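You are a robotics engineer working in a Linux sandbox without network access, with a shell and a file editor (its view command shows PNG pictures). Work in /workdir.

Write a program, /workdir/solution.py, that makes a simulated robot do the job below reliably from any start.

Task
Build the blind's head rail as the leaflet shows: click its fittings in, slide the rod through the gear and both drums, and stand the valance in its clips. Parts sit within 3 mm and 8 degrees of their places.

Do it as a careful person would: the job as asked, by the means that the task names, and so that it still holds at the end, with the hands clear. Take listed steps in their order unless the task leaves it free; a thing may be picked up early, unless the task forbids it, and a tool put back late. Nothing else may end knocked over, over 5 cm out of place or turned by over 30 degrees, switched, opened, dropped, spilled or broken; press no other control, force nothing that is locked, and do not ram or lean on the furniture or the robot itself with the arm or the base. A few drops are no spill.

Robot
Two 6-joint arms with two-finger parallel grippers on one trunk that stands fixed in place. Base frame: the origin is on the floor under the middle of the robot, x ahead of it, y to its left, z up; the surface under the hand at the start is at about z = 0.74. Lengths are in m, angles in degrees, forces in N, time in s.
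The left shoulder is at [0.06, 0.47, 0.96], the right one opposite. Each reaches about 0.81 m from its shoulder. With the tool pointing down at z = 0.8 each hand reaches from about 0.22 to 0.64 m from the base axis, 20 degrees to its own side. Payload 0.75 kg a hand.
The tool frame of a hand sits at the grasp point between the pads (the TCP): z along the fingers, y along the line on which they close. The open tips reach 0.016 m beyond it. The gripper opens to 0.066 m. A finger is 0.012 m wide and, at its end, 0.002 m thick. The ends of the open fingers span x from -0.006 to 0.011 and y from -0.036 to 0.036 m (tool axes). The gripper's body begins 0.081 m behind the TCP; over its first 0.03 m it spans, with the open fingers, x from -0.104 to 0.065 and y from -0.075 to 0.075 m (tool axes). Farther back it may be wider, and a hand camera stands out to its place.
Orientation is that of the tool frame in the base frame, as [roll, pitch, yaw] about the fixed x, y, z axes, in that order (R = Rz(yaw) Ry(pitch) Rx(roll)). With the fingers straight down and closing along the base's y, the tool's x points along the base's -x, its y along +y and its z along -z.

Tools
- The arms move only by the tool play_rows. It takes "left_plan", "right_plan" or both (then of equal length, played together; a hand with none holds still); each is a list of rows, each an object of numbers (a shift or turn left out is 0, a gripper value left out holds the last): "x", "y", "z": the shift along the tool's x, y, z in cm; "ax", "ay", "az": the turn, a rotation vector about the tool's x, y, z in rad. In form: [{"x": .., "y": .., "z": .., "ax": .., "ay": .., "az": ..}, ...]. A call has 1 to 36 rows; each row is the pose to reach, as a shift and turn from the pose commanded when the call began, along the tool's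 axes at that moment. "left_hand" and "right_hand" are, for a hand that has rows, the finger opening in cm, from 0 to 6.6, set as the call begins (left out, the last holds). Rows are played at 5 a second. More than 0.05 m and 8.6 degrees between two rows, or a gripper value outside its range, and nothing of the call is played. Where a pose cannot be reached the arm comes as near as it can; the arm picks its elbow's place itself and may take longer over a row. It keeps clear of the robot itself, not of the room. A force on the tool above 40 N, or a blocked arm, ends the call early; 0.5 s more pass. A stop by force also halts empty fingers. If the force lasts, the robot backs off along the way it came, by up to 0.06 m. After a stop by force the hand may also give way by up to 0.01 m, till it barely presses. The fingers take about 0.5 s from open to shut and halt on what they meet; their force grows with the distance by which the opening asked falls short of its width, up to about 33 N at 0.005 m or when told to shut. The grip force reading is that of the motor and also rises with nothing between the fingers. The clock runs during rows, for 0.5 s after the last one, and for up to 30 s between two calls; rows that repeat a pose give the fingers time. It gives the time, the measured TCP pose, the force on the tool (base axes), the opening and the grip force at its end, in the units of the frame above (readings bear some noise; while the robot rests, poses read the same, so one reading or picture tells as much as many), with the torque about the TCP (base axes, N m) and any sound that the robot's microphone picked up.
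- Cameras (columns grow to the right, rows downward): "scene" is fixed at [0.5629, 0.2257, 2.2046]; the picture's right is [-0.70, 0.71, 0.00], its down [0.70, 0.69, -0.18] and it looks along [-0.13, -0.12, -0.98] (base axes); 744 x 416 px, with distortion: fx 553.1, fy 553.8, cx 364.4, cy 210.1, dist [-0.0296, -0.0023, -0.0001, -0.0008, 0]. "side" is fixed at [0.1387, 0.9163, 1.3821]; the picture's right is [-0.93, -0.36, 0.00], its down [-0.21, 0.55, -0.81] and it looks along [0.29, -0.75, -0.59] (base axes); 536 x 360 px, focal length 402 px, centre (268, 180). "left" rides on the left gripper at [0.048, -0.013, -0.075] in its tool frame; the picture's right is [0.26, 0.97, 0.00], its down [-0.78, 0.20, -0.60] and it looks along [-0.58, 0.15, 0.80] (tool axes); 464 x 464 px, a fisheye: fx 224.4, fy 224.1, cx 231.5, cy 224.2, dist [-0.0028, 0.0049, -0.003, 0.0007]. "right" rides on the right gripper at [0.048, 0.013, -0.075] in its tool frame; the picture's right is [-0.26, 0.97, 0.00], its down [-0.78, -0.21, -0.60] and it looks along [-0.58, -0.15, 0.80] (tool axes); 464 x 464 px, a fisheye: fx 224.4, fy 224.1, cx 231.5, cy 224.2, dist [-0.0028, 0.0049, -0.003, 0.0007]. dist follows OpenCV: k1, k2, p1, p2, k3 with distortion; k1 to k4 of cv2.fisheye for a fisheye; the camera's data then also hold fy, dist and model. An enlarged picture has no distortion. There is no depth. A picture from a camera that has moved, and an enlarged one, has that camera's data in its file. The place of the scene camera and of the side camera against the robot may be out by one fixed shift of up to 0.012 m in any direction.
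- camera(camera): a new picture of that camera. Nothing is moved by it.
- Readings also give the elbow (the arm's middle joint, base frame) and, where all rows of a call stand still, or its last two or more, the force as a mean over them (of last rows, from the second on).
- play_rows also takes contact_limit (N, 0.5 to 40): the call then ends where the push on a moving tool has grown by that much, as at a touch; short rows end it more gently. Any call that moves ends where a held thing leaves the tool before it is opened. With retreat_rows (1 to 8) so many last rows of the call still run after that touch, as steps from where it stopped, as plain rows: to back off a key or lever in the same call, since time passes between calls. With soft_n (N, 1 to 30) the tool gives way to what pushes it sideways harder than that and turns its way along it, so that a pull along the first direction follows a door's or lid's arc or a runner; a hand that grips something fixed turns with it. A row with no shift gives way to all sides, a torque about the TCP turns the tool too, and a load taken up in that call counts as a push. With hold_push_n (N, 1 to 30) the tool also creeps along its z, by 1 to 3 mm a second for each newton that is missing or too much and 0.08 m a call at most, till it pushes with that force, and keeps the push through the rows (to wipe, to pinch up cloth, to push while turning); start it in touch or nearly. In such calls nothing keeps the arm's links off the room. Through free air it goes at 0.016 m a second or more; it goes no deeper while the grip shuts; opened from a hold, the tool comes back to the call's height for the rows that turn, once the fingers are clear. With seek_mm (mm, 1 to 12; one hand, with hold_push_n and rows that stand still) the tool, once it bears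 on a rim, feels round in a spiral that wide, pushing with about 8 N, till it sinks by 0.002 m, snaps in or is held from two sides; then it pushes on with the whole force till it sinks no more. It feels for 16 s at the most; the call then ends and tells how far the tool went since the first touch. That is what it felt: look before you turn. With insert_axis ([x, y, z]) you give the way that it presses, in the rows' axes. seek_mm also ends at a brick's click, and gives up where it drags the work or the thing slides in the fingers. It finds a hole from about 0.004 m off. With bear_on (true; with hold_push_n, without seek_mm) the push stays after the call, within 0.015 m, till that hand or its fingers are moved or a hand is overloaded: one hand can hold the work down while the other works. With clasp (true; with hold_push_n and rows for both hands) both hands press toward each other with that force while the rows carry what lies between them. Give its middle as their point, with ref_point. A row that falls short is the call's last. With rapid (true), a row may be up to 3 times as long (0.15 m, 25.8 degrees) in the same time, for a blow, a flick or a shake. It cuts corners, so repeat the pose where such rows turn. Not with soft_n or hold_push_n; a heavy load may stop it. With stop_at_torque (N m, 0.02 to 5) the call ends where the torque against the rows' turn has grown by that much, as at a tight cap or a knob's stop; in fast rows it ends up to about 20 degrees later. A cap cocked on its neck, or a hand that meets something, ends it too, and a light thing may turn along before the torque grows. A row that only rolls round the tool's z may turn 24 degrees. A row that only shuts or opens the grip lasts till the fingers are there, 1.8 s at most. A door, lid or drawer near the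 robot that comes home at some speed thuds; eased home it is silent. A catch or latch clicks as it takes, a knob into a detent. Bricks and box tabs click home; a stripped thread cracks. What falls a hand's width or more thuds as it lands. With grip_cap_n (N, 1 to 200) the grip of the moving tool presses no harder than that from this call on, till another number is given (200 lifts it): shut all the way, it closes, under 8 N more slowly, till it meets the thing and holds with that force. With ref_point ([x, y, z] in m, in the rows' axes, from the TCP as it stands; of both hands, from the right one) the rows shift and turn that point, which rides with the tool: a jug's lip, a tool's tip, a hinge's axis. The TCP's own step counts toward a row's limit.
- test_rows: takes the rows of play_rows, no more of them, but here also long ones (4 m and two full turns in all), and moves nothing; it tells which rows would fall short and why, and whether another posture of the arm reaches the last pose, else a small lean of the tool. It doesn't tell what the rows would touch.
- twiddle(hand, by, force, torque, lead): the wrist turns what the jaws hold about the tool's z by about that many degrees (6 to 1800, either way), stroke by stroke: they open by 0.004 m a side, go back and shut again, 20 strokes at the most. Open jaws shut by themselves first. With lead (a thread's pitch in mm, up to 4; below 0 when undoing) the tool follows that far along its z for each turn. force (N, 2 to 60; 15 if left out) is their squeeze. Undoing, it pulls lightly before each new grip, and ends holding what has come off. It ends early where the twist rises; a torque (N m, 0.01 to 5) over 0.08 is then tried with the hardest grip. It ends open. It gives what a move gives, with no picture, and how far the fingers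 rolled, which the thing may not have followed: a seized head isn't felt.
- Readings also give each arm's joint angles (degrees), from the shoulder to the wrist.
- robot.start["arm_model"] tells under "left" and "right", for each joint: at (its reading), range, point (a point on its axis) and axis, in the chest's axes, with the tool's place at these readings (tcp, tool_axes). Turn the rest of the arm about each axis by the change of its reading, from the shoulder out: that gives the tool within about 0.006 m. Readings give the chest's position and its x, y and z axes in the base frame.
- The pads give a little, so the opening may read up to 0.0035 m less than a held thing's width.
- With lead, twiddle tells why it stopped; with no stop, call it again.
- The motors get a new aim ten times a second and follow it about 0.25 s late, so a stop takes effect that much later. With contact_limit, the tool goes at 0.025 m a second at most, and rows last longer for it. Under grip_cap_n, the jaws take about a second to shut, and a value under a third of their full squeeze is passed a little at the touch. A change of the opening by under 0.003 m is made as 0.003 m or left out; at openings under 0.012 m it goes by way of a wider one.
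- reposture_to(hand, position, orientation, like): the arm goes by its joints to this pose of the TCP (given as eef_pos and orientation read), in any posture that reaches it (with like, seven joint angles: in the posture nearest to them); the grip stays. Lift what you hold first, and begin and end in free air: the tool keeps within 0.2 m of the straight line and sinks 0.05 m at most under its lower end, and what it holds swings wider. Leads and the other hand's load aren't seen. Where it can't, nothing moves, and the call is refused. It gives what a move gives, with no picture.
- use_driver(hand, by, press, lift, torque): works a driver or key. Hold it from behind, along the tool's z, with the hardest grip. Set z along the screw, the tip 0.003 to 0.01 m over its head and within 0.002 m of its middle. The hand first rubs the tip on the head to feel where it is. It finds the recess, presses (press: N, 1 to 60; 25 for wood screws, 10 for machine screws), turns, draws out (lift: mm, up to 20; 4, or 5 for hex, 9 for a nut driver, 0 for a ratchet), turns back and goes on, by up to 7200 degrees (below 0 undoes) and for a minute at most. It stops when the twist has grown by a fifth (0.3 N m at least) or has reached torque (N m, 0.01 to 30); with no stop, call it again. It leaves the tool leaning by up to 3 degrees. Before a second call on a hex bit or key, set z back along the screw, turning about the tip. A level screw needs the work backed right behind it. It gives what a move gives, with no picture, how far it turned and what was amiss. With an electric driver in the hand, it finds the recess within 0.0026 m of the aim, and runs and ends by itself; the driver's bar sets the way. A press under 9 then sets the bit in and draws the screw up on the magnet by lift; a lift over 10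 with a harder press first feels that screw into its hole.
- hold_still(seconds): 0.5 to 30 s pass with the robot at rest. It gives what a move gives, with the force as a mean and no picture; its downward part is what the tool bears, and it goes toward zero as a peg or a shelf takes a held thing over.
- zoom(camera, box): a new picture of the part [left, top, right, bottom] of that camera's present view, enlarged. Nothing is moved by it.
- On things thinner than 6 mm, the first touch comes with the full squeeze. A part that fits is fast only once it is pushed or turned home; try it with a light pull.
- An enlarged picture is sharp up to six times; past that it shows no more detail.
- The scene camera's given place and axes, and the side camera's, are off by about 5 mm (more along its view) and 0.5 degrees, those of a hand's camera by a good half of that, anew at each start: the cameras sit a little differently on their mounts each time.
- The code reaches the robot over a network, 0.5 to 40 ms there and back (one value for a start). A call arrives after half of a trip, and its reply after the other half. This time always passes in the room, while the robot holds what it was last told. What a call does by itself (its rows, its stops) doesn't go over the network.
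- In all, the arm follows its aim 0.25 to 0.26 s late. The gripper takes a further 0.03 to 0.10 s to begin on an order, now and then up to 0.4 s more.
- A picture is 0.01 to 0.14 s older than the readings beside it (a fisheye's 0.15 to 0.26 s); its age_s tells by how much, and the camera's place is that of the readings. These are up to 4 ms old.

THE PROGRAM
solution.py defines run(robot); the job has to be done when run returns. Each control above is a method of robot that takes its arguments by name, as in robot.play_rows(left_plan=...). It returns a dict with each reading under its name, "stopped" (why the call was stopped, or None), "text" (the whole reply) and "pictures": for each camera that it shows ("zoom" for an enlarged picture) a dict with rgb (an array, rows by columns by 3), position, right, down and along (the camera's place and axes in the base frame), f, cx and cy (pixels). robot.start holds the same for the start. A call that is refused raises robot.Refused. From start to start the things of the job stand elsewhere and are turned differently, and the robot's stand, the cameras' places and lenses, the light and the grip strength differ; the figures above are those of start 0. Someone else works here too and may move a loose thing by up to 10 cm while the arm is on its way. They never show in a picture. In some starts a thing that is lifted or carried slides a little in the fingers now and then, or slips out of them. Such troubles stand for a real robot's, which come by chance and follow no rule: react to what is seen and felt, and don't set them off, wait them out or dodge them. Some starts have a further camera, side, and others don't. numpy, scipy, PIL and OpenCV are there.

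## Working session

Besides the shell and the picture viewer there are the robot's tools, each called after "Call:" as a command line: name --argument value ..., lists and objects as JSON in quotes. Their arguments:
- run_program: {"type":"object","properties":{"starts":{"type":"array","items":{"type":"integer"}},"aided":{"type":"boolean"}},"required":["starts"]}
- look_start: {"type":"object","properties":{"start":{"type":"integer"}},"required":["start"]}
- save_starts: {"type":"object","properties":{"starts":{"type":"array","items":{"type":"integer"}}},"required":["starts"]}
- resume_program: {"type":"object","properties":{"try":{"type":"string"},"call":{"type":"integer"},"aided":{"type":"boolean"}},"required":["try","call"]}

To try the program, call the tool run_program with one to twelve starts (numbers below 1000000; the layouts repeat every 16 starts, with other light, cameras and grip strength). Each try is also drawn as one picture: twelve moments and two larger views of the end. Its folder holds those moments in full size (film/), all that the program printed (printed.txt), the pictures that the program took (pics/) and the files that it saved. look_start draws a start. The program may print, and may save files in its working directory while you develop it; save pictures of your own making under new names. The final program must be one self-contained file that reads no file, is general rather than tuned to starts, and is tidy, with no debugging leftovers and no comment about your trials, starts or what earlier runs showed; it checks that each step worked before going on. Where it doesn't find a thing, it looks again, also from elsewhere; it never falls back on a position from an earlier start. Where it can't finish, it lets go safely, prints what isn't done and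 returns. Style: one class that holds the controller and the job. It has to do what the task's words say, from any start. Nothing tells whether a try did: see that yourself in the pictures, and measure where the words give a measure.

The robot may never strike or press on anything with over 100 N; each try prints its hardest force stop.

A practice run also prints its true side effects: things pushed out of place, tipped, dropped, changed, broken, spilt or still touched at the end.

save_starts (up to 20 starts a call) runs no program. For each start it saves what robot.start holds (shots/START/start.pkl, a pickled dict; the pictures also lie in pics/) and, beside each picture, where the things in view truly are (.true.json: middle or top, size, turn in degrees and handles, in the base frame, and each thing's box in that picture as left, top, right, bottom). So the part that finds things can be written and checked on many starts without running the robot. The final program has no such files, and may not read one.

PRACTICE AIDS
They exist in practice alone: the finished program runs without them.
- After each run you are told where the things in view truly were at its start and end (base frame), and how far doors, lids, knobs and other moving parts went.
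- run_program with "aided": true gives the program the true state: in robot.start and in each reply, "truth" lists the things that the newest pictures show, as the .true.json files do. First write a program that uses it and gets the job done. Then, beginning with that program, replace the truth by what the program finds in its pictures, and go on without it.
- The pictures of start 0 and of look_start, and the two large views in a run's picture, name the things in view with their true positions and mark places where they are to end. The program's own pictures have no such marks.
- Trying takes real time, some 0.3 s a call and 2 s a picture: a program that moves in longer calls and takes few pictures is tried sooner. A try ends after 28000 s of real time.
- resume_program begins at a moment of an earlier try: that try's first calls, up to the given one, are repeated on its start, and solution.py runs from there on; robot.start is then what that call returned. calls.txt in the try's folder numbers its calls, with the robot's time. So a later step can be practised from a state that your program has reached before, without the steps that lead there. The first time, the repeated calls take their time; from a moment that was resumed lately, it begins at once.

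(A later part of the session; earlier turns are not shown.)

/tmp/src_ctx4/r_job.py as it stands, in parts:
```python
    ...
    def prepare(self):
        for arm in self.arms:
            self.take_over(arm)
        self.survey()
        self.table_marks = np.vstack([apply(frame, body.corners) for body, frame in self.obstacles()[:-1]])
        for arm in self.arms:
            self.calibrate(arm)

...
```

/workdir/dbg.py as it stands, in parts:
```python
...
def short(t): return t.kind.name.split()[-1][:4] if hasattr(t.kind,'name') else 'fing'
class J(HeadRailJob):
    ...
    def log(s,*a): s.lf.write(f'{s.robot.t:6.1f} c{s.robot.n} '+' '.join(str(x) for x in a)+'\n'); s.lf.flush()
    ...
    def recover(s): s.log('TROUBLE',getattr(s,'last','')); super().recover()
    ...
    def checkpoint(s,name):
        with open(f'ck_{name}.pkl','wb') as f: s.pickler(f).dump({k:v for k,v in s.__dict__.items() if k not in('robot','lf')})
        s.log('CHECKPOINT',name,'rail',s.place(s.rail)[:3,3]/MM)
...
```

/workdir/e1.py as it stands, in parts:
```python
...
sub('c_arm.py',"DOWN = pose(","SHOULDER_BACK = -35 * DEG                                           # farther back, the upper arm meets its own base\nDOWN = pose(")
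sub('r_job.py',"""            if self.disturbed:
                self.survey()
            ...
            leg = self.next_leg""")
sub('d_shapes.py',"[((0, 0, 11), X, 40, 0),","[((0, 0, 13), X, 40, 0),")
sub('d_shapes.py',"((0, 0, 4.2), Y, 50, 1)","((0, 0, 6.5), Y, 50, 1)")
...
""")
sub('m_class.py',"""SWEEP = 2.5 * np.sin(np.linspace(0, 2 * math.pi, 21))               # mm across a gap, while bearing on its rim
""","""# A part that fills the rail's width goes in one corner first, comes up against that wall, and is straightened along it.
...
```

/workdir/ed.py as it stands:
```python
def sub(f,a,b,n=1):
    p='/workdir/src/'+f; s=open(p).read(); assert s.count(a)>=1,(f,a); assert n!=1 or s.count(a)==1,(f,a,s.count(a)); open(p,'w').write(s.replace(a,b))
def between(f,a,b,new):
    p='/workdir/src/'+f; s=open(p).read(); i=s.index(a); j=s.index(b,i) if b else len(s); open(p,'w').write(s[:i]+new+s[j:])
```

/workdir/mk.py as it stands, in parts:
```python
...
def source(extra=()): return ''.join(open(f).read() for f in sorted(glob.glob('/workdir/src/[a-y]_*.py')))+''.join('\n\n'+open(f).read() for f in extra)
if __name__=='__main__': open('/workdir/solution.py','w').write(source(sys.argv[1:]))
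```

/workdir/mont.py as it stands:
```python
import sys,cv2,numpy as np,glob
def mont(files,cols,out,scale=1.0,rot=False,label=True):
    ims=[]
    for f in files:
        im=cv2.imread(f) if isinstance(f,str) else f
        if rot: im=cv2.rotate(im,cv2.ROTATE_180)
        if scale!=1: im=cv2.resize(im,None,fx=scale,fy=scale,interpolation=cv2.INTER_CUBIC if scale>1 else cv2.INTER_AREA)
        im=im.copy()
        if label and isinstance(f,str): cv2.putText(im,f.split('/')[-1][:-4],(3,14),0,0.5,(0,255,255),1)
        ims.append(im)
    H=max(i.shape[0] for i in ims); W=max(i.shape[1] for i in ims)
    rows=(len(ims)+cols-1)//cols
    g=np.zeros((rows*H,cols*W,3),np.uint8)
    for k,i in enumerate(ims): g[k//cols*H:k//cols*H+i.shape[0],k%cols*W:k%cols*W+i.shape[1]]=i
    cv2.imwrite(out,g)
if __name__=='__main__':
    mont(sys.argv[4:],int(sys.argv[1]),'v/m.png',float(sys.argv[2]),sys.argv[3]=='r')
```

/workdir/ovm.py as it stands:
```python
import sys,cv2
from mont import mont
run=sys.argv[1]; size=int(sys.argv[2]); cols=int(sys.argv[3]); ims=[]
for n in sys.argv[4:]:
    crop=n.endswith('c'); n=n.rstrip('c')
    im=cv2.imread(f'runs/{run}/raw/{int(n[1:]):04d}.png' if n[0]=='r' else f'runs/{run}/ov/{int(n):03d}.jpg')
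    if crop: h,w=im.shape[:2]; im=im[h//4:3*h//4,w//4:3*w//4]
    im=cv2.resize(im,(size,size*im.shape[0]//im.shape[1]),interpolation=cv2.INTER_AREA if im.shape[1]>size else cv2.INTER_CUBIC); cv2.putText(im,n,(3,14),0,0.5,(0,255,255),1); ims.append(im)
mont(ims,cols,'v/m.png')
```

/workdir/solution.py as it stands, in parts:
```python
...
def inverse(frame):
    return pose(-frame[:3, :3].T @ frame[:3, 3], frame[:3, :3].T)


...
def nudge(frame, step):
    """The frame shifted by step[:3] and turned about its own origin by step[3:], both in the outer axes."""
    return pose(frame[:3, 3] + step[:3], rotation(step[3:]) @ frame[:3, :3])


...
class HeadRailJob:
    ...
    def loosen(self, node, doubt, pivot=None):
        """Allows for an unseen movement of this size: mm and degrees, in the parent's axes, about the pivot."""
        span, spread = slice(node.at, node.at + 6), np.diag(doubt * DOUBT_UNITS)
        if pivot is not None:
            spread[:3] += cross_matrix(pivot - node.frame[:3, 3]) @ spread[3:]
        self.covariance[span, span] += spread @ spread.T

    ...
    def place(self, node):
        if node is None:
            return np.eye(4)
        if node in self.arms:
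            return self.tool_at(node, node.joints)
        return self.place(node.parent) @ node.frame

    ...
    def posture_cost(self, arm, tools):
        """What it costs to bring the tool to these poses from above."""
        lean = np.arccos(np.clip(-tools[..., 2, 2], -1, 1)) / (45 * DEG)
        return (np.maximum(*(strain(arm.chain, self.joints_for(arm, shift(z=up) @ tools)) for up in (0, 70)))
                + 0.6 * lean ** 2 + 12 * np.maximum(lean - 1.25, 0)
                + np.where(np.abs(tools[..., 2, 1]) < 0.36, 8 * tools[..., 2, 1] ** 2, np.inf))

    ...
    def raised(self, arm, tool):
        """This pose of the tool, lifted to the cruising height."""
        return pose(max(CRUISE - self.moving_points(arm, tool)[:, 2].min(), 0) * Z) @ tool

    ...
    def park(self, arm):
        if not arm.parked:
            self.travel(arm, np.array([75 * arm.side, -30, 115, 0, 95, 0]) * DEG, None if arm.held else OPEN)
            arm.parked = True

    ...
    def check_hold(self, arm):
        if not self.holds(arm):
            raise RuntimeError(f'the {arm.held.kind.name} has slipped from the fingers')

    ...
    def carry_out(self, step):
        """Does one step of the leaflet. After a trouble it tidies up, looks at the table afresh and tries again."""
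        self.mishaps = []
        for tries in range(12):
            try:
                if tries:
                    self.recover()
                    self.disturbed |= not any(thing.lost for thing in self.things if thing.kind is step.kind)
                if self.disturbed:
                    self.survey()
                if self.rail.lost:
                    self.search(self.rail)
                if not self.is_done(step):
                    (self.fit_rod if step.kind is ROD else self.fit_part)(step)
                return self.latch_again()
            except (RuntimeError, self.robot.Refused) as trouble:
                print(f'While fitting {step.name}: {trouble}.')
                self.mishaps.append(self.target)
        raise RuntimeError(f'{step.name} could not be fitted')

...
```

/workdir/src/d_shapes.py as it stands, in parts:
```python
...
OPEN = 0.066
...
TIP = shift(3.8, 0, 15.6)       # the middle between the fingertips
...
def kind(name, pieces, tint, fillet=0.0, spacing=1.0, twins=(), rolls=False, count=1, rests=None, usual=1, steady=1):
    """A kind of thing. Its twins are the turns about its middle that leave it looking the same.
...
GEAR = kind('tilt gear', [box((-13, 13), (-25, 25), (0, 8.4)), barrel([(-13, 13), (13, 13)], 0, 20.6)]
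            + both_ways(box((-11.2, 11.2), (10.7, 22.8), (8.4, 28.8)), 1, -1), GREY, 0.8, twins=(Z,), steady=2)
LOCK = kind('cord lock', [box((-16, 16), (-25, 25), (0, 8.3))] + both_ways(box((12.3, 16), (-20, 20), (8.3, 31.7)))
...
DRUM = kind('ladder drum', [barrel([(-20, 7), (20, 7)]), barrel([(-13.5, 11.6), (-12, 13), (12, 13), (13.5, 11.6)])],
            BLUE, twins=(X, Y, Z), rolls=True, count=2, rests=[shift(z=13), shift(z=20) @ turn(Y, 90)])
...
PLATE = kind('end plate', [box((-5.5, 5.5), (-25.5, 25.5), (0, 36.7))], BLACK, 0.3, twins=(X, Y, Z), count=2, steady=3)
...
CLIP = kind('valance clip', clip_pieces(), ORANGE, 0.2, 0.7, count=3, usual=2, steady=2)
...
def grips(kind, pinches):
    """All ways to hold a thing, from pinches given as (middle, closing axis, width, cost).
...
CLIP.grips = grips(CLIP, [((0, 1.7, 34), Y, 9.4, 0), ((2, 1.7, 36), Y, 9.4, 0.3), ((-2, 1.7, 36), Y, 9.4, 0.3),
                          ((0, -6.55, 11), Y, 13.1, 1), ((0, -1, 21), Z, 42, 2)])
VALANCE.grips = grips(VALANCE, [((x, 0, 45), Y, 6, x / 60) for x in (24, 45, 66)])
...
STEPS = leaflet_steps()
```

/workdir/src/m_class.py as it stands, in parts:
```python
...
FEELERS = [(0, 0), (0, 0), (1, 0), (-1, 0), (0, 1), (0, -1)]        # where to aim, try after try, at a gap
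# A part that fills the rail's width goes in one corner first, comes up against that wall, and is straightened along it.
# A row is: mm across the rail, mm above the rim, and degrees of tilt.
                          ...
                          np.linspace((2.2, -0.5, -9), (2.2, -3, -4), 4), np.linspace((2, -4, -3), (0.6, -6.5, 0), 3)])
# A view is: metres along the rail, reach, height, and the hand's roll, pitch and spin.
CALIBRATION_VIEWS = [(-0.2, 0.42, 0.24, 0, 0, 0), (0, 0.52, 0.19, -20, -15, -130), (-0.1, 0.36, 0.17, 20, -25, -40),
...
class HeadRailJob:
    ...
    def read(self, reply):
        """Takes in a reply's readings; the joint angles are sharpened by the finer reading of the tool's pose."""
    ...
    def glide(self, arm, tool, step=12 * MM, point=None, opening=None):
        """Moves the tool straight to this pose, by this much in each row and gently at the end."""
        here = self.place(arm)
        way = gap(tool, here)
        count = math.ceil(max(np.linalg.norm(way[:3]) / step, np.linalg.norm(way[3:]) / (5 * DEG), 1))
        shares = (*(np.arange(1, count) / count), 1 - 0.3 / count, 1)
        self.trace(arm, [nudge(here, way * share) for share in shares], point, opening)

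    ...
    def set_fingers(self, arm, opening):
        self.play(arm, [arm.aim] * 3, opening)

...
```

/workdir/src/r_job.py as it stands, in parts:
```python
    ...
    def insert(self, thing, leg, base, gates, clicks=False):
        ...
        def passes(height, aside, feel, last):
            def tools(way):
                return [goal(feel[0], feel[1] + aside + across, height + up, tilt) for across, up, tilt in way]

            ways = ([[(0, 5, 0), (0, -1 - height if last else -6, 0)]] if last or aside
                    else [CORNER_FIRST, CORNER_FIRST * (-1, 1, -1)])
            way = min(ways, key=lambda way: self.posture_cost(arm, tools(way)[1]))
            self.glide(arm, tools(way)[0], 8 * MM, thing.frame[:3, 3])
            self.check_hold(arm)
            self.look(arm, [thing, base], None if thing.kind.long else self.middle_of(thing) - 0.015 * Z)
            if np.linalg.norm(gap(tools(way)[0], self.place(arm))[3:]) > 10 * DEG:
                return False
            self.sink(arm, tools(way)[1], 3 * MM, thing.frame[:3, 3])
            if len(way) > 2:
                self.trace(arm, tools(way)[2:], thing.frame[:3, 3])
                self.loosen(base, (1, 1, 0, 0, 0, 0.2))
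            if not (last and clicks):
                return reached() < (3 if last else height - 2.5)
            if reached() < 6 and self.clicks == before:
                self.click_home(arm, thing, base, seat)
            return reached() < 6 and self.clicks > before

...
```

```bash
cd /workdir && python3 ovm.py 037_start106 480 2 79 80 && cp v/m.png v/m1.png && python3 ovm.py 037_start107 480 2 69 70 && python3 -c "
import cv2,numpy as np
cv2.imwrite('v/m.png',np.vstack([cv2.imread('v/m1.png'),cv2.imread('v/m.png')]))"; for n in 420 421; do grep -A9 -- "--- $n " runs/037_start106/calls.log | grep -E "left_(eef|ori|cont|joint)"; done;  for n in 372 373; do grep -A9 -- "--- $n " runs/037_start107/calls.log | grep -E "left_(eef|ori|cont|joint)"; done
```

```text
left_eef_pos: [0.531, 0.2436, 0.8144]
left_orientation: [-177.3, -7.4, -3.1]
left_contact_force: [-3.6, 2.2, -0.6]
left_joint angles: [27.8, 39.7, 0.0, 78.2, -6.7, 56.6, -151.7]
left_eef_pos: [0.5325, 0.2422, 0.8109]
left_orientation: [-177.3, -18.2, -3.2]
left_contact_force: [5.5, -3.2, 2.4]
left_joint angles: [29.7, 35.7, 0.0, 88.5, -15.9, 41.6, -142.5]
left_eef_pos: [0.5109, 0.2499, 0.8095]
left_orientation: [-178.2, -22.1, -1.1]
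left_contact_force: [0.8, 0.2, -0.7]
left_joint angles: [30.9, 31.3, 0.0, 98.3, -22.6, 33.9, -132.9]
left_eef_pos: [0.5116, 0.2511, 0.8048]
left_orientation: [-178.1, -12.0, -0.9]
left_contact_force: [-2.4, 2.2, 1.0]
left_joint angles: [28.8, 35.1, 0.0, 89.7, -10.2, 45.8, -145.5]
```

View /workdir/v/m.png

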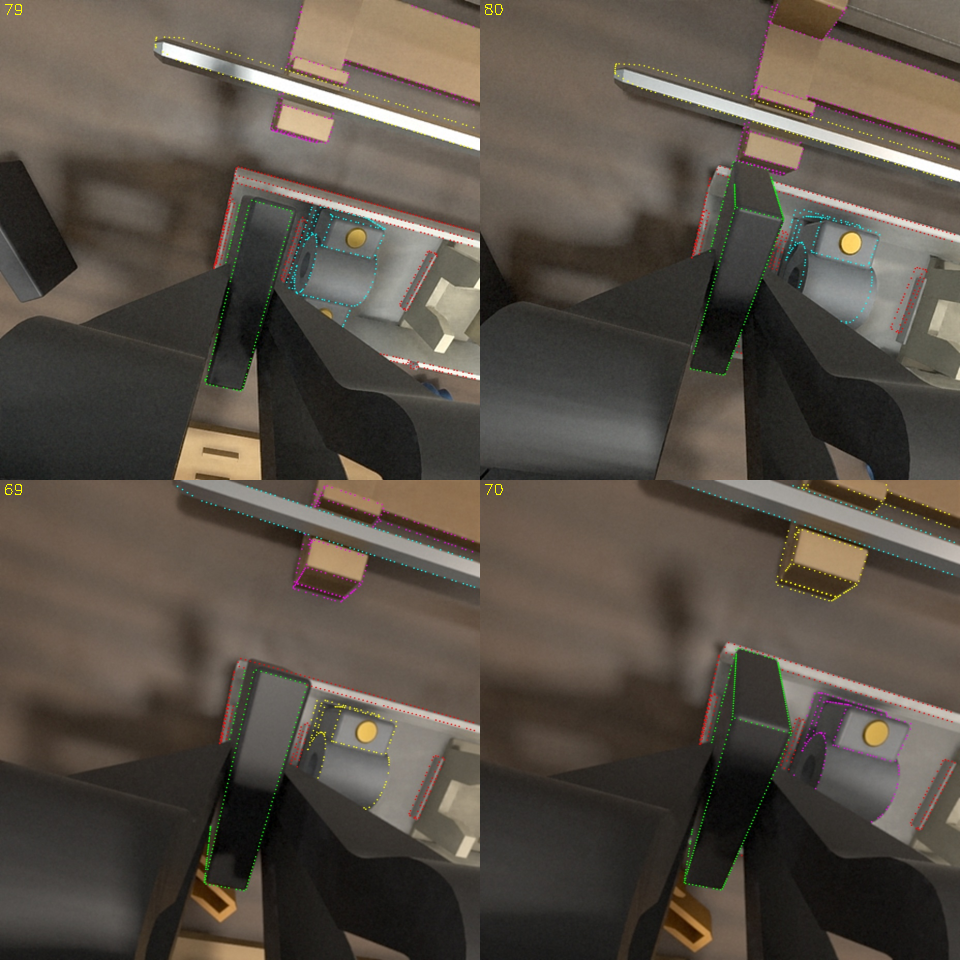

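```bash
cd /workdir && cat > e2.py <<'E'
from ed import *
between('m_class.py',"# A part that fills","# A view is","""# An end plate fills the rail's width, so it goes in one corner first, comes up against that wall, and is straightened
# along it. A row is: mm across the rail, mm above the rim, and degrees of tilt.
CORNER_FIRST = np.vstack([(-2.5, 11, -14), np.linspace((-2.5, 0, -14), (3, -1.5, -14), 7),
                          np.linspace((3, -2, -12), (3, -4, -4), 5), np.linspace((2.6, -5, -3), (1.5, -8, 0), 4)])
""")
sub('r_job.py',"""            ways = ([[(0, 5, 0), (0, -1 - height if last else -6, 0)]] if last or aside
                    else [CORNER_FIRST, CORNER_FIRST * (-1, 1, -1)])
            way = min(ways, key=lambda way: self.posture_cost(arm, tools(way)[1]))
""","""            way = [(0, 5, 0), (0, -1 - height if last else -6, 0)]
            if thing.kind is PLATE and not last:
                way = min(CORNER_FIRST, CORNER_FIRST * (-1, 1, -1), key=lambda way: self.posture_cost(arm, tools(way)[1]))
""")
sub('r_job.py',"self.loosen(base, (1, 1, 0, 0, 0, 0.2))\n            if not (last and clicks)","self.loosen(base, (2, 1, 0, 0, 0, 0.4))\n            if not (last and clicks)")
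sub('d_shapes.py',"((0, -6.55, 11), Y, 13.1, 1), ((0, -1, 21), Z, 42, 2)])","((0, -6.55, 11), Y, 13.1, 1), ((0, -1, 21), Z, 42, 2), ((0, -7, 6), X, 15.8, 5),\n                          ((0, -7, 10), X, 15.8, 5), ((0, 3, 38), X, 15.8, 5)])")
sub('d_shapes.py',"GREY, 0.8, twins=(Z,), steady=2)","GREY, 0.8, twins=(Z,), steady=3)")
E
python3 e2.py && cat > x15.py <<'E'
class K(J):
    drop=False
    def pick(s,thing,leg):
        super().pick(thing,leg)
        if s.drop and not thing.kind.long:
            s.drop=False; arm=leg.arm; T=s.place(arm); g=np.random.default_rng(s.robot.n)
            for _ in range(30):
                U=nudge(T@TIP,(0,0,0.005,*(T[:3,1]*g.uniform(-0.9,0.9))))@inverse(TIP)
                if np.isfinite(s.posture_cost(arm,U)): s.glide(arm,s.raised(arm,U)); break
            s.log('DROP',short(thing)); s.set_fingers(arm,OPEN); arm.gripped=math.inf; s.check_hold(arm)
def run(robot):
    j=K(robot); t0=time.time(); failed=[]
    try:
        j.prepare(); j.checkpoint('prep')
        for k,step in enumerate(STEPS):
            if failed and k in (4,5,6,7,8,14): continue
            j.drop=step.kind is not DRUM or k==4
            try: j.carry_out(step)
            except RuntimeError as e: j.log('FAILED',step.name); failed.append(k); j.recover()
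            j.checkpoint(f's{k}')
        for arm in j.arms: j.park(arm)
        j.log('DONE')
    except Exception: j.log(traceback.format_exc())
    j.log('real',time.time()-t0,'cpu',time.process_time())
E
python3 mk.py dbg.py x15.py && python3 - <<'E'
s=open('/workdir/solution.py').read()
s=s.replace("print(f'While fitting {step.name}: {trouble}.')","pass").replace("for tries in range(12):","for tries in range(7):")
open('/workdir/solution.py','w').write(s)
E
python3 -c "import time; t=time.time(); import solution; print(time.time()-t, len(solution.CLIP.grips.tools))"
```

```text
2.8208701610565186 678
```

```bash
cd /workdir && ls && wc -l src/*.py solution.py && cat x15.py && ls runs 2>/dev/null | tail -5
```

```text
alt1.py
bak
board.pkl
cal.py
cal2.py
cases.pkl
dbg.py
det.pkl
dev.py
e1.py
e10.py
e11.py
e12.py
e2.py
e3.py
e4.py
e5.py
e6.py
e7.py
e8.py
e9.py
ed.py
f1.py
f10.py
f11.py
f12.py
f13.py
f14.py
f15.py
f16.py
f17.py
f18.py
f2.py
f3.py
f4.py
f5.py
f6.py
f7.py
f8.py
f9.py
finger.pkl
g1.py
g2.py
g3.py
h1.py
h10.py
h11.py
h12.py
h13.py
h14.py
h2.py
h3.py
h4.py
h5.py
h6.py
h7.py
h8.py
h9.py
hb.py
i1.py
i2.py
i3.py
i4.py
i5.py
i6.py
i7.py
k1.py
k2.py
k3.py
k4.py
k5.py
kin.pkl
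lib0.py
lint.py
mk.py
models.py
mont.py
old_chain.py
ovm.py
pics
plot.py
q.py
railviews.pkl
rawlib.py
rect.py
rest.pkl
runs
shots
solution.py
src
start0
stitch.py
t.py
t1.py
t2.py
t3.py
t4.py
t5.py
t6.py
truth.py
v
x1.py
x10.py
x11.py
x12.py
x13.py
x14.py
x15.py
x2.py
x3.py
x4.py
x5.py
x6.py
x7.py
x8.py
x9.py
   220 src/a_geom.py
   221 src/b_fit.py
    86 src/c_arm.py
   275 src/d_shapes.py
   192 src/e_find.py
   165 src/m_class.py
   176 src/n_know.py
   187 src/o_see.py
   197 src/p_plan.py
   137 src/q_moves.py
   296 src/r_job.py
    86 src/y_run.py
  2380 solution.py
  4618 total
class K(J):
    drop=False
    def pick(s,thing,leg):
        super().pick(thing,leg)
        if s.drop and not thing.kind.long:
            s.drop=False; arm=leg.arm; T=s.place(arm); g=np.random.default_rng(s.robot.n)
            for _ in range(30):
                U=nudge(T@TIP,(0,0,0.005,*(T[:3,1]*g.uniform(-0.9,0.9))))@inverse(TIP)
                if np.isfinite(s.posture_cost(arm,U)): s.glide(arm,s.raised(arm,U)); break
            s.log('DROP',short(thing)); s.set_fingers(arm,OPEN); arm.gripped=math.inf; s.check_hold(arm)
def run(robot):
    j=K(robot); t0=time.time(); failed=[]
    try:
        j.prepare(); j.checkpoint('prep')
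        for k,step in enumerate(STEPS):
            if failed and k in (4,5,6,7,8,14): continue
            j.drop=step.kind is not DRUM or k==4
            try: j.carry_out(step)
            except RuntimeError as e: j.log('FAILED',step.name); failed.append(k); j.recover()
            j.checkpoint(f's{k}')
        for arm in j.arms: j.park(arm)
        j.log('DONE')
    except Exception: j.log(traceback.format_exc())
    j.log('real',time.time()-t0,'cpu',time.process_time())
037_start106
037_start107
037_start96
037_start98
037_start99
```

```bash
cd /workdir && mkdir -p bak/src_ctx14a && cp src/*.py bak/src_ctx14a/ && cat src/r_job.py src/y_run.py
```

```text
    # ------------------------------------------------------------ lowering parts into the rail

    def seats(self, step):
        """The poses in the room that count as this step's seat."""
        yaws = (0,) if step.kind in (CLIP, VALANCE) else (0, 180)
        rolls = range(-15, 16, 5) if step.kind.rolls else (0,)
        seat = self.place(self.rail) @ shift(z=DRUM_DROP * (step.kind is DRUM)) @ step.seat
        return [seat @ turn(Z, yaw) @ turn(X, roll) for yaw in yaws for roll in rolls]

    def offset(self, thing, base, seat):
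        """How far the thing's middle is from this seat on the base, in mm along the base's axes."""
        centre = thing.kind.body.centre
        return (apply(self.relative(thing, base), centre) - apply(seat, centre)) / MM

    def click_home(self, arm, thing, base, seat):
        """Presses the held thing down ever harder till it clicks.

        An end plate looks alike either way up but clicks only one way, so one that is down in silence is upside down.
        """
        clicks = self.clicks
        for force in (22, 30, 36):
            self.bear_down(arm, force, self.middle_of(thing))
            self.ease(arm)
            if self.clicks > clicks:
                return
        if thing.kind is PLATE and self.offset(thing, base, seat)[2] < 1.5:
            thing.frame, arm.way_back.frame = (frame @ PLATE.twins[1] for frame in (thing.frame, arm.way_back.frame))
            self.loosen(base, (2, 2, 0, 0, 0, 0.5))
            raise RuntimeError('it does not click this way up')

    def insert(self, thing, leg, base, gates, clicks=False):
        """Lowers the held thing onto the base gate by gate, lets go, and tells whether it shows in its seat.

        Where it catches, it is lifted, measured anew and tried again; from the top, if it has turned in the fingers.
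        """
        arm, seat, before = leg.arm, inverse(self.place(base)) @ leg.frame, self.clicks

        def goal(along, aside, height, tilt=0):
            above = self.place(base) @ shift(along, aside * np.sign(seat[1, 1]), height)
            return above @ seat @ turn(X, tilt) @ inverse(thing.frame)

        def reached():
            return self.offset(thing, base, seat)[2]

        def passes(height, aside, feel, last):
            def tools(way):
                return [goal(feel[0], feel[1] + aside + across, height + up, tilt) for across, up, tilt in way]

            way = [(0, 5, 0), (0, -1 - height if last else -6, 0)]
            if thing.kind is PLATE and not last:
                way = min(CORNER_FIRST, CORNER_FIRST * (-1, 1, -1), key=lambda way: self.posture_cost(arm, tools(way)[1]))
            self.glide(arm, tools(way)[0], 8 * MM, thing.frame[:3, 3])
            self.check_hold(arm)
            self.look(arm, [thing, base], None if thing.kind.long else self.middle_of(thing) - 0.015 * Z)
            if np.linalg.norm(gap(tools(way)[0], self.place(arm))[3:]) > 10 * DEG:
                return False
            self.sink(arm, tools(way)[1], 3 * MM, thing.frame[:3, 3])
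            if len(way) > 2:
                self.trace(arm, tools(way)[2:], thing.frame[:3, 3])
                self.loosen(base, (2, 1, 0, 0, 0, 0.4))
            if not (last and clicks):
                return reached() < (3 if last else height - 2.5)
            if reached() < 6 and self.clicks == before:
                self.click_home(arm, thing, base, seat)
            return reached() < 6 and self.clicks > before

        self.go_to(arm, goal(0, gates[0][1], 0))
        if not self.look(arm, [base, thing])[0]:
            raise RuntimeError(f'the {base.kind.name} is not where it was')
        stage, misses = 0, [0] * len(gates)
        while stage < len(gates):
            if passes(*gates[stage], 1.2 * np.array(FEELERS[misses[stage]]), stage == len(gates) - 1):
                stage += 1
                continue
            misses[stage] += 1
            if misses[stage] == len(FEELERS):
                raise RuntimeError(f'the {thing.kind.name} does not go in')
            if reached() > gates[stage][0] + 4.5:
                stage = 0
            self.loosen(base, (1, 1, 0, 0, 0, 0.2))
            self.loosen(thing, (1, 0.1, 1, 0.5, 0.1 / thing.kind.body.radius, 0.5), TIP[:3, 3])
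        self.let_go(arm, leg.release)
        self.loosen(base, (0.5, 0.5, 0, 0, 0, 0.15))
        seat = shift(z=-DRUM_DROP * (thing.kind is DRUM)) @ seat
        self.restate(thing, base, seat, (1, 0.5, 0.5, 1, 0.3, 0.2) if thing.kind.long else (1, 1, 1.5, 2, 2, 2))
        self.rise(arm)
        return self.look(arm, [base, thing], None if thing.kind.long else self.middle_of(thing))[1]

    def bring(self, thing, leg, goals):
        """Takes the thing leg by leg until it is held for the last one, and gives that leg."""
        for _ in range(14):
            if thing.parent not in self.arms:
                self.pick(thing, leg)
            elif leg.final:
                return leg
            elif leg.hangs:
                self.insert(thing, leg, self.thing_of(BOARD), FIN_GATES)
            else:
                self.put_down(thing, leg)
            if self.disturbed and not thing.kind.long:
                self.survey()
            leg = self.next_leg(thing, goals())
            if leg is None:
                break
        raise RuntimeError(f'no way was found to bring the {thing.kind.name} on')

    def make_room(self, thing, goals):
        """Puts the loose things that stand in this one's way aside, until there is a way."""
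        blockers, sweep = self.in_the_way(thing, goals)
        for other in blockers:
            places = self.places_aside(other, sweep)
            leg = self.next_leg(other, places) if places else None
            if leg:
                self.put_down(other, self.bring(other, leg, lambda: places))
                if self.next_leg(thing, goals):
                    return

    def choose(self, step):
        """The loose thing that is easiest to bring to this step's seat, and the first leg of its way."""
        loose = [thing for thing in self.things if thing.kind is step.kind and thing.step is None]
        for remedy in (lambda thing: thing.lost and self.search(thing), self.search,
                       lambda thing: self.make_room(thing, self.seats(step))):
            for thing in loose:
                remedy(thing)
            ways = [(thing, self.next_leg(thing, self.seats(step))) for thing in loose if not thing.lost]
            if any(leg for _, leg in ways):
                return min((way for way in ways if way[1]), key=lambda way: way[1].cost)
        raise RuntimeError(f'no way was found to bring {step.name} to its place')

    def fit_part(self, step):
        """Brings a part to its seat. A click tells that it is home; of those that don't click, a last look does."""
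        thing, leg = self.choose(step)
        shown = self.insert(thing, self.bring(thing, leg, lambda: self.seats(step)), self.rail, step.gates, step.clicks)
        if thing.kind is VALANCE:
            thing.lost = not self.watch_end(thing)
        elif not (step.clicks or shown):
            middle = self.middle_of(thing)
            thing.lost = not self.look(self.hover_over(middle), [self.rail, thing], middle)[1]
        if not step.clicks and (thing.lost or np.linalg.norm(self.offset(thing, self.rail, step.seat)) > 2.2):
            raise RuntimeError(f'{step.name} is not in its place')
        thing.step = step

    # ------------------------------------------------------------ the rod

    def rod_tip(self, rod):
        """How far along the rail the rod's front end is, in mm."""
        return apply(self.relative(rod, self.rail), ROD_TIP * MM * X)[0] / MM

    def easiest(self, arm, ways, but=()):
        """The index of the easiest of these ways for the shut hand; a way is a list of poses that it goes through."""
        costs, obstacles = self.posture_cost(arm, ways).sum(1), self.obstacles(but)
        for k in np.argsort(costs):
            if np.isfinite(costs[k]) and min(hand_room(shift(z=4) @ tool, 0, obstacles) for tool in ways[k]) > 2 * MM:
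                return k
        raise RuntimeError(f'the {arm.name} hand finds no room at the rail')

    def press(self, arm, tools, force):
        """Comes down on the rail with shut fingers, in the easiest of these poses, and stays there with this force."""
        tool = tools[self.easiest(arm, self.place(self.rail) @ tools[:, None])]
        self.go_to(arm, self.place(self.rail) @ tool, alone=False)
        self.locate_rail(arm)
        self.glide(arm, shift(z=15) @ self.place(self.rail) @ tool, opening=0)
        self.sink(arm, shift(z=-1) @ self.place(self.rail) @ tool, 4 * MM)
        self.bear_down(arm, force, apply(self.place(arm), TIP[:3, 3]))

    def hold_rail(self, arm):
        """Holds the light rail down on the table, so that the rod doesn't drag it along."""
        if not arm.bearing:
            self.press(arm, RAIL_HOLDS, 15)

    def locate_rail(self, arm):
        """Measures the rail anew, with the parts in it, which show best how far it has slid lengthwise."""
        self.loosen(self.rail, (1.5, 4, 0, 0, 0, 0.3))
        if not self.look(arm, [self.rail], more=5)[0]:
            self.rail.lost = True
            raise RuntimeError('the head rail is not where it was')

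    def slide(self, arm, tip, feel=(0, 0), step=6 * MM):
        """Moves the held rod along the holes' axis till its front end is this far along. Gives how far it got."""
        rod = arm.held
        roll = rotvec(self.relative(rod, self.rail)[:3, :3])[0] / DEG
        frame = self.place(self.rail) @ shift(tip - ROD_TIP, feel[0], ROD_AXIS + feel[1]) @ turn(X, roll)
        self.glide(arm, frame @ inverse(rod.frame), step, apply(rod.frame, ROD_TIP * MM * X))
        return self.rod_tip(rod)

    def watch_rod(self, arm):
        """Measures the held rod against the rail. The fingers hide its front end, so the other hand looks too."""
        rod = arm.held
        self.loosen(self.rail, (0.5, 1.5, 0, 0, 0, 0.15))
        self.loosen(rod, (0.3, 0.1, 0.3, 0.1, 0.3, 0.2), TIP[:3, 3])
        self.look(arm, [rod, self.rail])
        self.look(self.other(arm), [rod, self.rail], apply(self.place(rod), (0.15, 0, 0)))

    @staticmethod
    def creep(advance, hole, until):
        """Feels the rod into a drum and on, in short steps: a hard push on a stuck rod would unlatch the fittings."""
        reached = advance(hole - 4, (0, 0))
        for feel in 1.7 * np.array(FEELERS * 3):
            if reached < hole + 3:
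                advance(hole - 10, feel)
                reached = hole - 1
            while True:
                before, reached = reached, advance(min(reached + 10, until), feel)
                if reached > until - 7:
                    return
                if reached < before + 4.5:
                    break
        raise RuntimeError('the tilt rod sticks at a drum')

    def thread(self, arm):
        """Slides the held rod through the gear under the other hand's eye, then, the rail held, through a drum."""
        rod, (gear, drum, _) = arm.held, HOLES
        for feel in 2 * np.array(FEELERS):
            self.slide(arm, gear - 10)
            self.watch_rod(arm)
            for tip in (gear - 4, gear + 12):
                self.slide(arm, tip, feel, 3 * MM)
            self.watch_rod(arm)
            if self.rod_tip(rod) > gear + 6:
                break
        else:
            raise RuntimeError('the tilt rod catches at the gear')
        self.slide(arm, drum - 15)
        self.watch_rod(arm)
        self.hold_rail(self.other(arm))
        self.creep(lambda tip, feel: self.slide(arm, tip, feel, 4 * MM), drum,
                   gear - 20 + ROD_TIP - (inverse(rod.frame) @ TIP)[0, 3] / MM)

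    def start_rod(self, rod):
        """Takes the rod and slides it in from the left till the fingers are at the gear, or else draws it out again."""
        if rod.lost:
            self.search(rod)
        lined_up = self.place(self.rail) @ shift(HOLES[0] - 15 - ROD_TIP, 0, ROD_AXIS)
        leg = self.plan(rod, [lined_up @ turn(X, roll) for roll in range(-45, 46, 15)])
        if leg is None:
            raise RuntimeError('no way was found to bring the tilt rod to the gear')
        self.pick(rod, leg)
        arm, other = leg.arm, self.other(leg.arm)
        self.go_to(arm, leg.frame @ inverse(rod.frame))
        self.go_to(other, self.viewpoint(other, apply(self.place(self.rail), (-0.2, 0, 0))), alone=False)
        self.locate_rail(other)
        self.check_hold(arm)
        self.look(other, [rod, self.rail])
        try:
            self.slide(arm, HOLES[0] - 15)
            self.thread(arm)
        finally:
            tip = self.rod_tip(rod)
            if tip > HOLES[1] + 60:
                self.ease(arm)
                self.let_go(arm, 0.02)
                self.restate(rod, self.rail, shift(tip - ROD_TIP, 0, ROD_AXIS), (2, 1, 1, 0, 1, 1))
            else:
                self.slide(arm, HOLES[0] - 15)

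    def push_rod(self, rod, home):
        """Pushes the rod's rear end with shut fingers till its front end stops at the cord lock.

        The soft arm falls behind its aim where the rod stops, and runs on to its aim if it has slipped past the rod.
        """
        arm, start = self.arms[0], self.rod_tip(rod) - 20

        def behind(tip, aside=0.0, up=0.0):
            return self.place(self.rail) @ shift(tip - 2 * ROD_TIP, aside, ROD_AXIS + up)

        def push(tip, feel=(0, 0)):
            self.glide(arm, behind(tip, *feel) @ way, 4 * MM)
            return (inverse(behind(0)) @ self.place(arm) @ inverse(way))[0, 3] / MM

        way = ROD_PUSHES[self.easiest(arm, np.array([behind(start), behind(home)]) @ ROD_PUSHES[:, None], [rod])]
        self.hold_rail(self.other(arm))
        self.go_to(arm, behind(start) @ way, alone=False)
        self.look(arm, [rod, self.rail])
        aside = apply(self.relative(rod, self.rail), -ROD_TIP * MM * X)[1] / MM
        self.glide(arm, behind(start, aside, 20) @ way, opening=0)
        self.sink(arm, behind(start, aside) @ way, 5 * MM)
        push(start + 22, (aside, 0))
        self.creep(push, HOLES[2], HOLES[2] + 35)
        push(home - 20)
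        self.look(arm, [self.rail, self.thing_of(GEAR)], more=0)
        reached = push(home + 5)
        push(reached - 10)
        self.rise(arm)
        if not home - 3 < reached < home + 2.5:
            raise RuntimeError('the tilt rod does not go all the way in')

    def fit_rod(self, step):
        rod = self.thing_of(ROD)
        if rod.parent is not self.rail:
            self.start_rod(rod)
        self.push_rod(rod, step.seat[0, 3] / MM + ROD_TIP)
        self.restate(rod, self.rail, step.seat, (1, 0.5, 0.5, 0, 0.2, 0.2))
        self.rise(self.arms[1])
        self.locate_rail(self.arms[0])
        rod.step = step

    # ------------------------------------------------------------ the whole job

    def shift_rail(self):
        """Slides the empty rail a little way along the table, if its seats are at the edge of the arms' reach."""
        move, start = self.rail_move(), self.place(self.rail)
        leg = None if move is None else self.plan(self.rail, [pose(move) @ start])
        if leg:
            self.grasp(self.rail, leg)
            try:
                self.glide(leg.arm, pose(move) @ self.place(leg.arm), 4 * MM)
            finally:
                self.let_go(leg.arm, leg.release)
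                self.sighted(self.rail, leg.arm.camera, pose(move) @ start, (3, 3, 0.1, 0.1, 0.1, 1.5))
                self.rise(leg.arm)
            self.look(leg.arm, [self.rail])

    def prepare(self):
        for arm in self.arms:
            self.take_over(arm)
        self.survey()
        if self.rail.lost:
            self.search(self.rail)
        self.table_marks = np.vstack([apply(frame, body.corners) for body, frame in self.obstacles()[:-1]])
        for arm in self.arms:
            self.calibrate(arm)
        self.shift_rail()

    def latch_again(self):
        """If a latch was heard to open, presses on the fitted parts, the nearest first, till it is heard to shut."""
        fitted = [thing for thing in self.things if thing.step and thing.step.clicks]
        for thing in sorted(fitted, key=lambda thing: np.linalg.norm(self.middle_of(thing) - self.target[:3, 3])):
            if self.clicks < len(fitted):
                arm = min(self.arms, key=lambda arm: np.linalg.norm(self.middle_of(thing) - arm.chain.shoulder))
                corners = apply(thing.step.seat, thing.kind.body.corners) / MM
                self.park(self.other(arm))
                with contextlib.suppress(RuntimeError):
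                    self.press(arm, presses([corners[corners[:, 2] > corners[:, 2].max() - 0.1].mean(0)]), 28)
        if self.clicks < len(fitted):
            print('A latch was heard to open, and no click tells that it has shut again.')
        self.clicks = len(fitted)

    def is_done(self, step):
        return any(thing.step is step for thing in self.things)

    def carry_out(self, step):
        """Does one step of the leaflet. After a trouble it tidies up, looks at the table afresh and tries again."""
        self.mishaps = []
        for tries in range(12):
            try:
                if tries:
                    self.recover()
                    self.disturbed |= not any(thing.lost for thing in self.things if thing.kind is step.kind)
                if self.disturbed:
                    self.survey()
                if self.rail.lost:
                    self.search(self.rail)
                if not self.is_done(step):
                    (self.fit_rod if step.kind is ROD else self.fit_part)(step)
                return self.latch_again()
            except (RuntimeError, self.robot.Refused) as trouble:
                print(f'While fitting {step.name}: {trouble}.')
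                self.mishaps.append(self.target)
        raise RuntimeError(f'{step.name} could not be fitted')

    def run(self):
        try:
            self.prepare()
            for step in STEPS:
                self.carry_out(step)
        except Exception as trouble:
            print(f'Giving up: {trouble}.')
        for _ in range(3):
            try:
                self.recover()
                for arm in self.arms:
                    self.park(arm)
                break
            except Exception as trouble:
                print(f'While clearing the hands: {trouble}.')
        undone = [step.name for step in STEPS if not self.is_done(step)]
        print(f'Not done: {", ".join(undone)}.' if undone else 'The head rail is built.')


def run(robot):
    HeadRailJob(robot).run()
```

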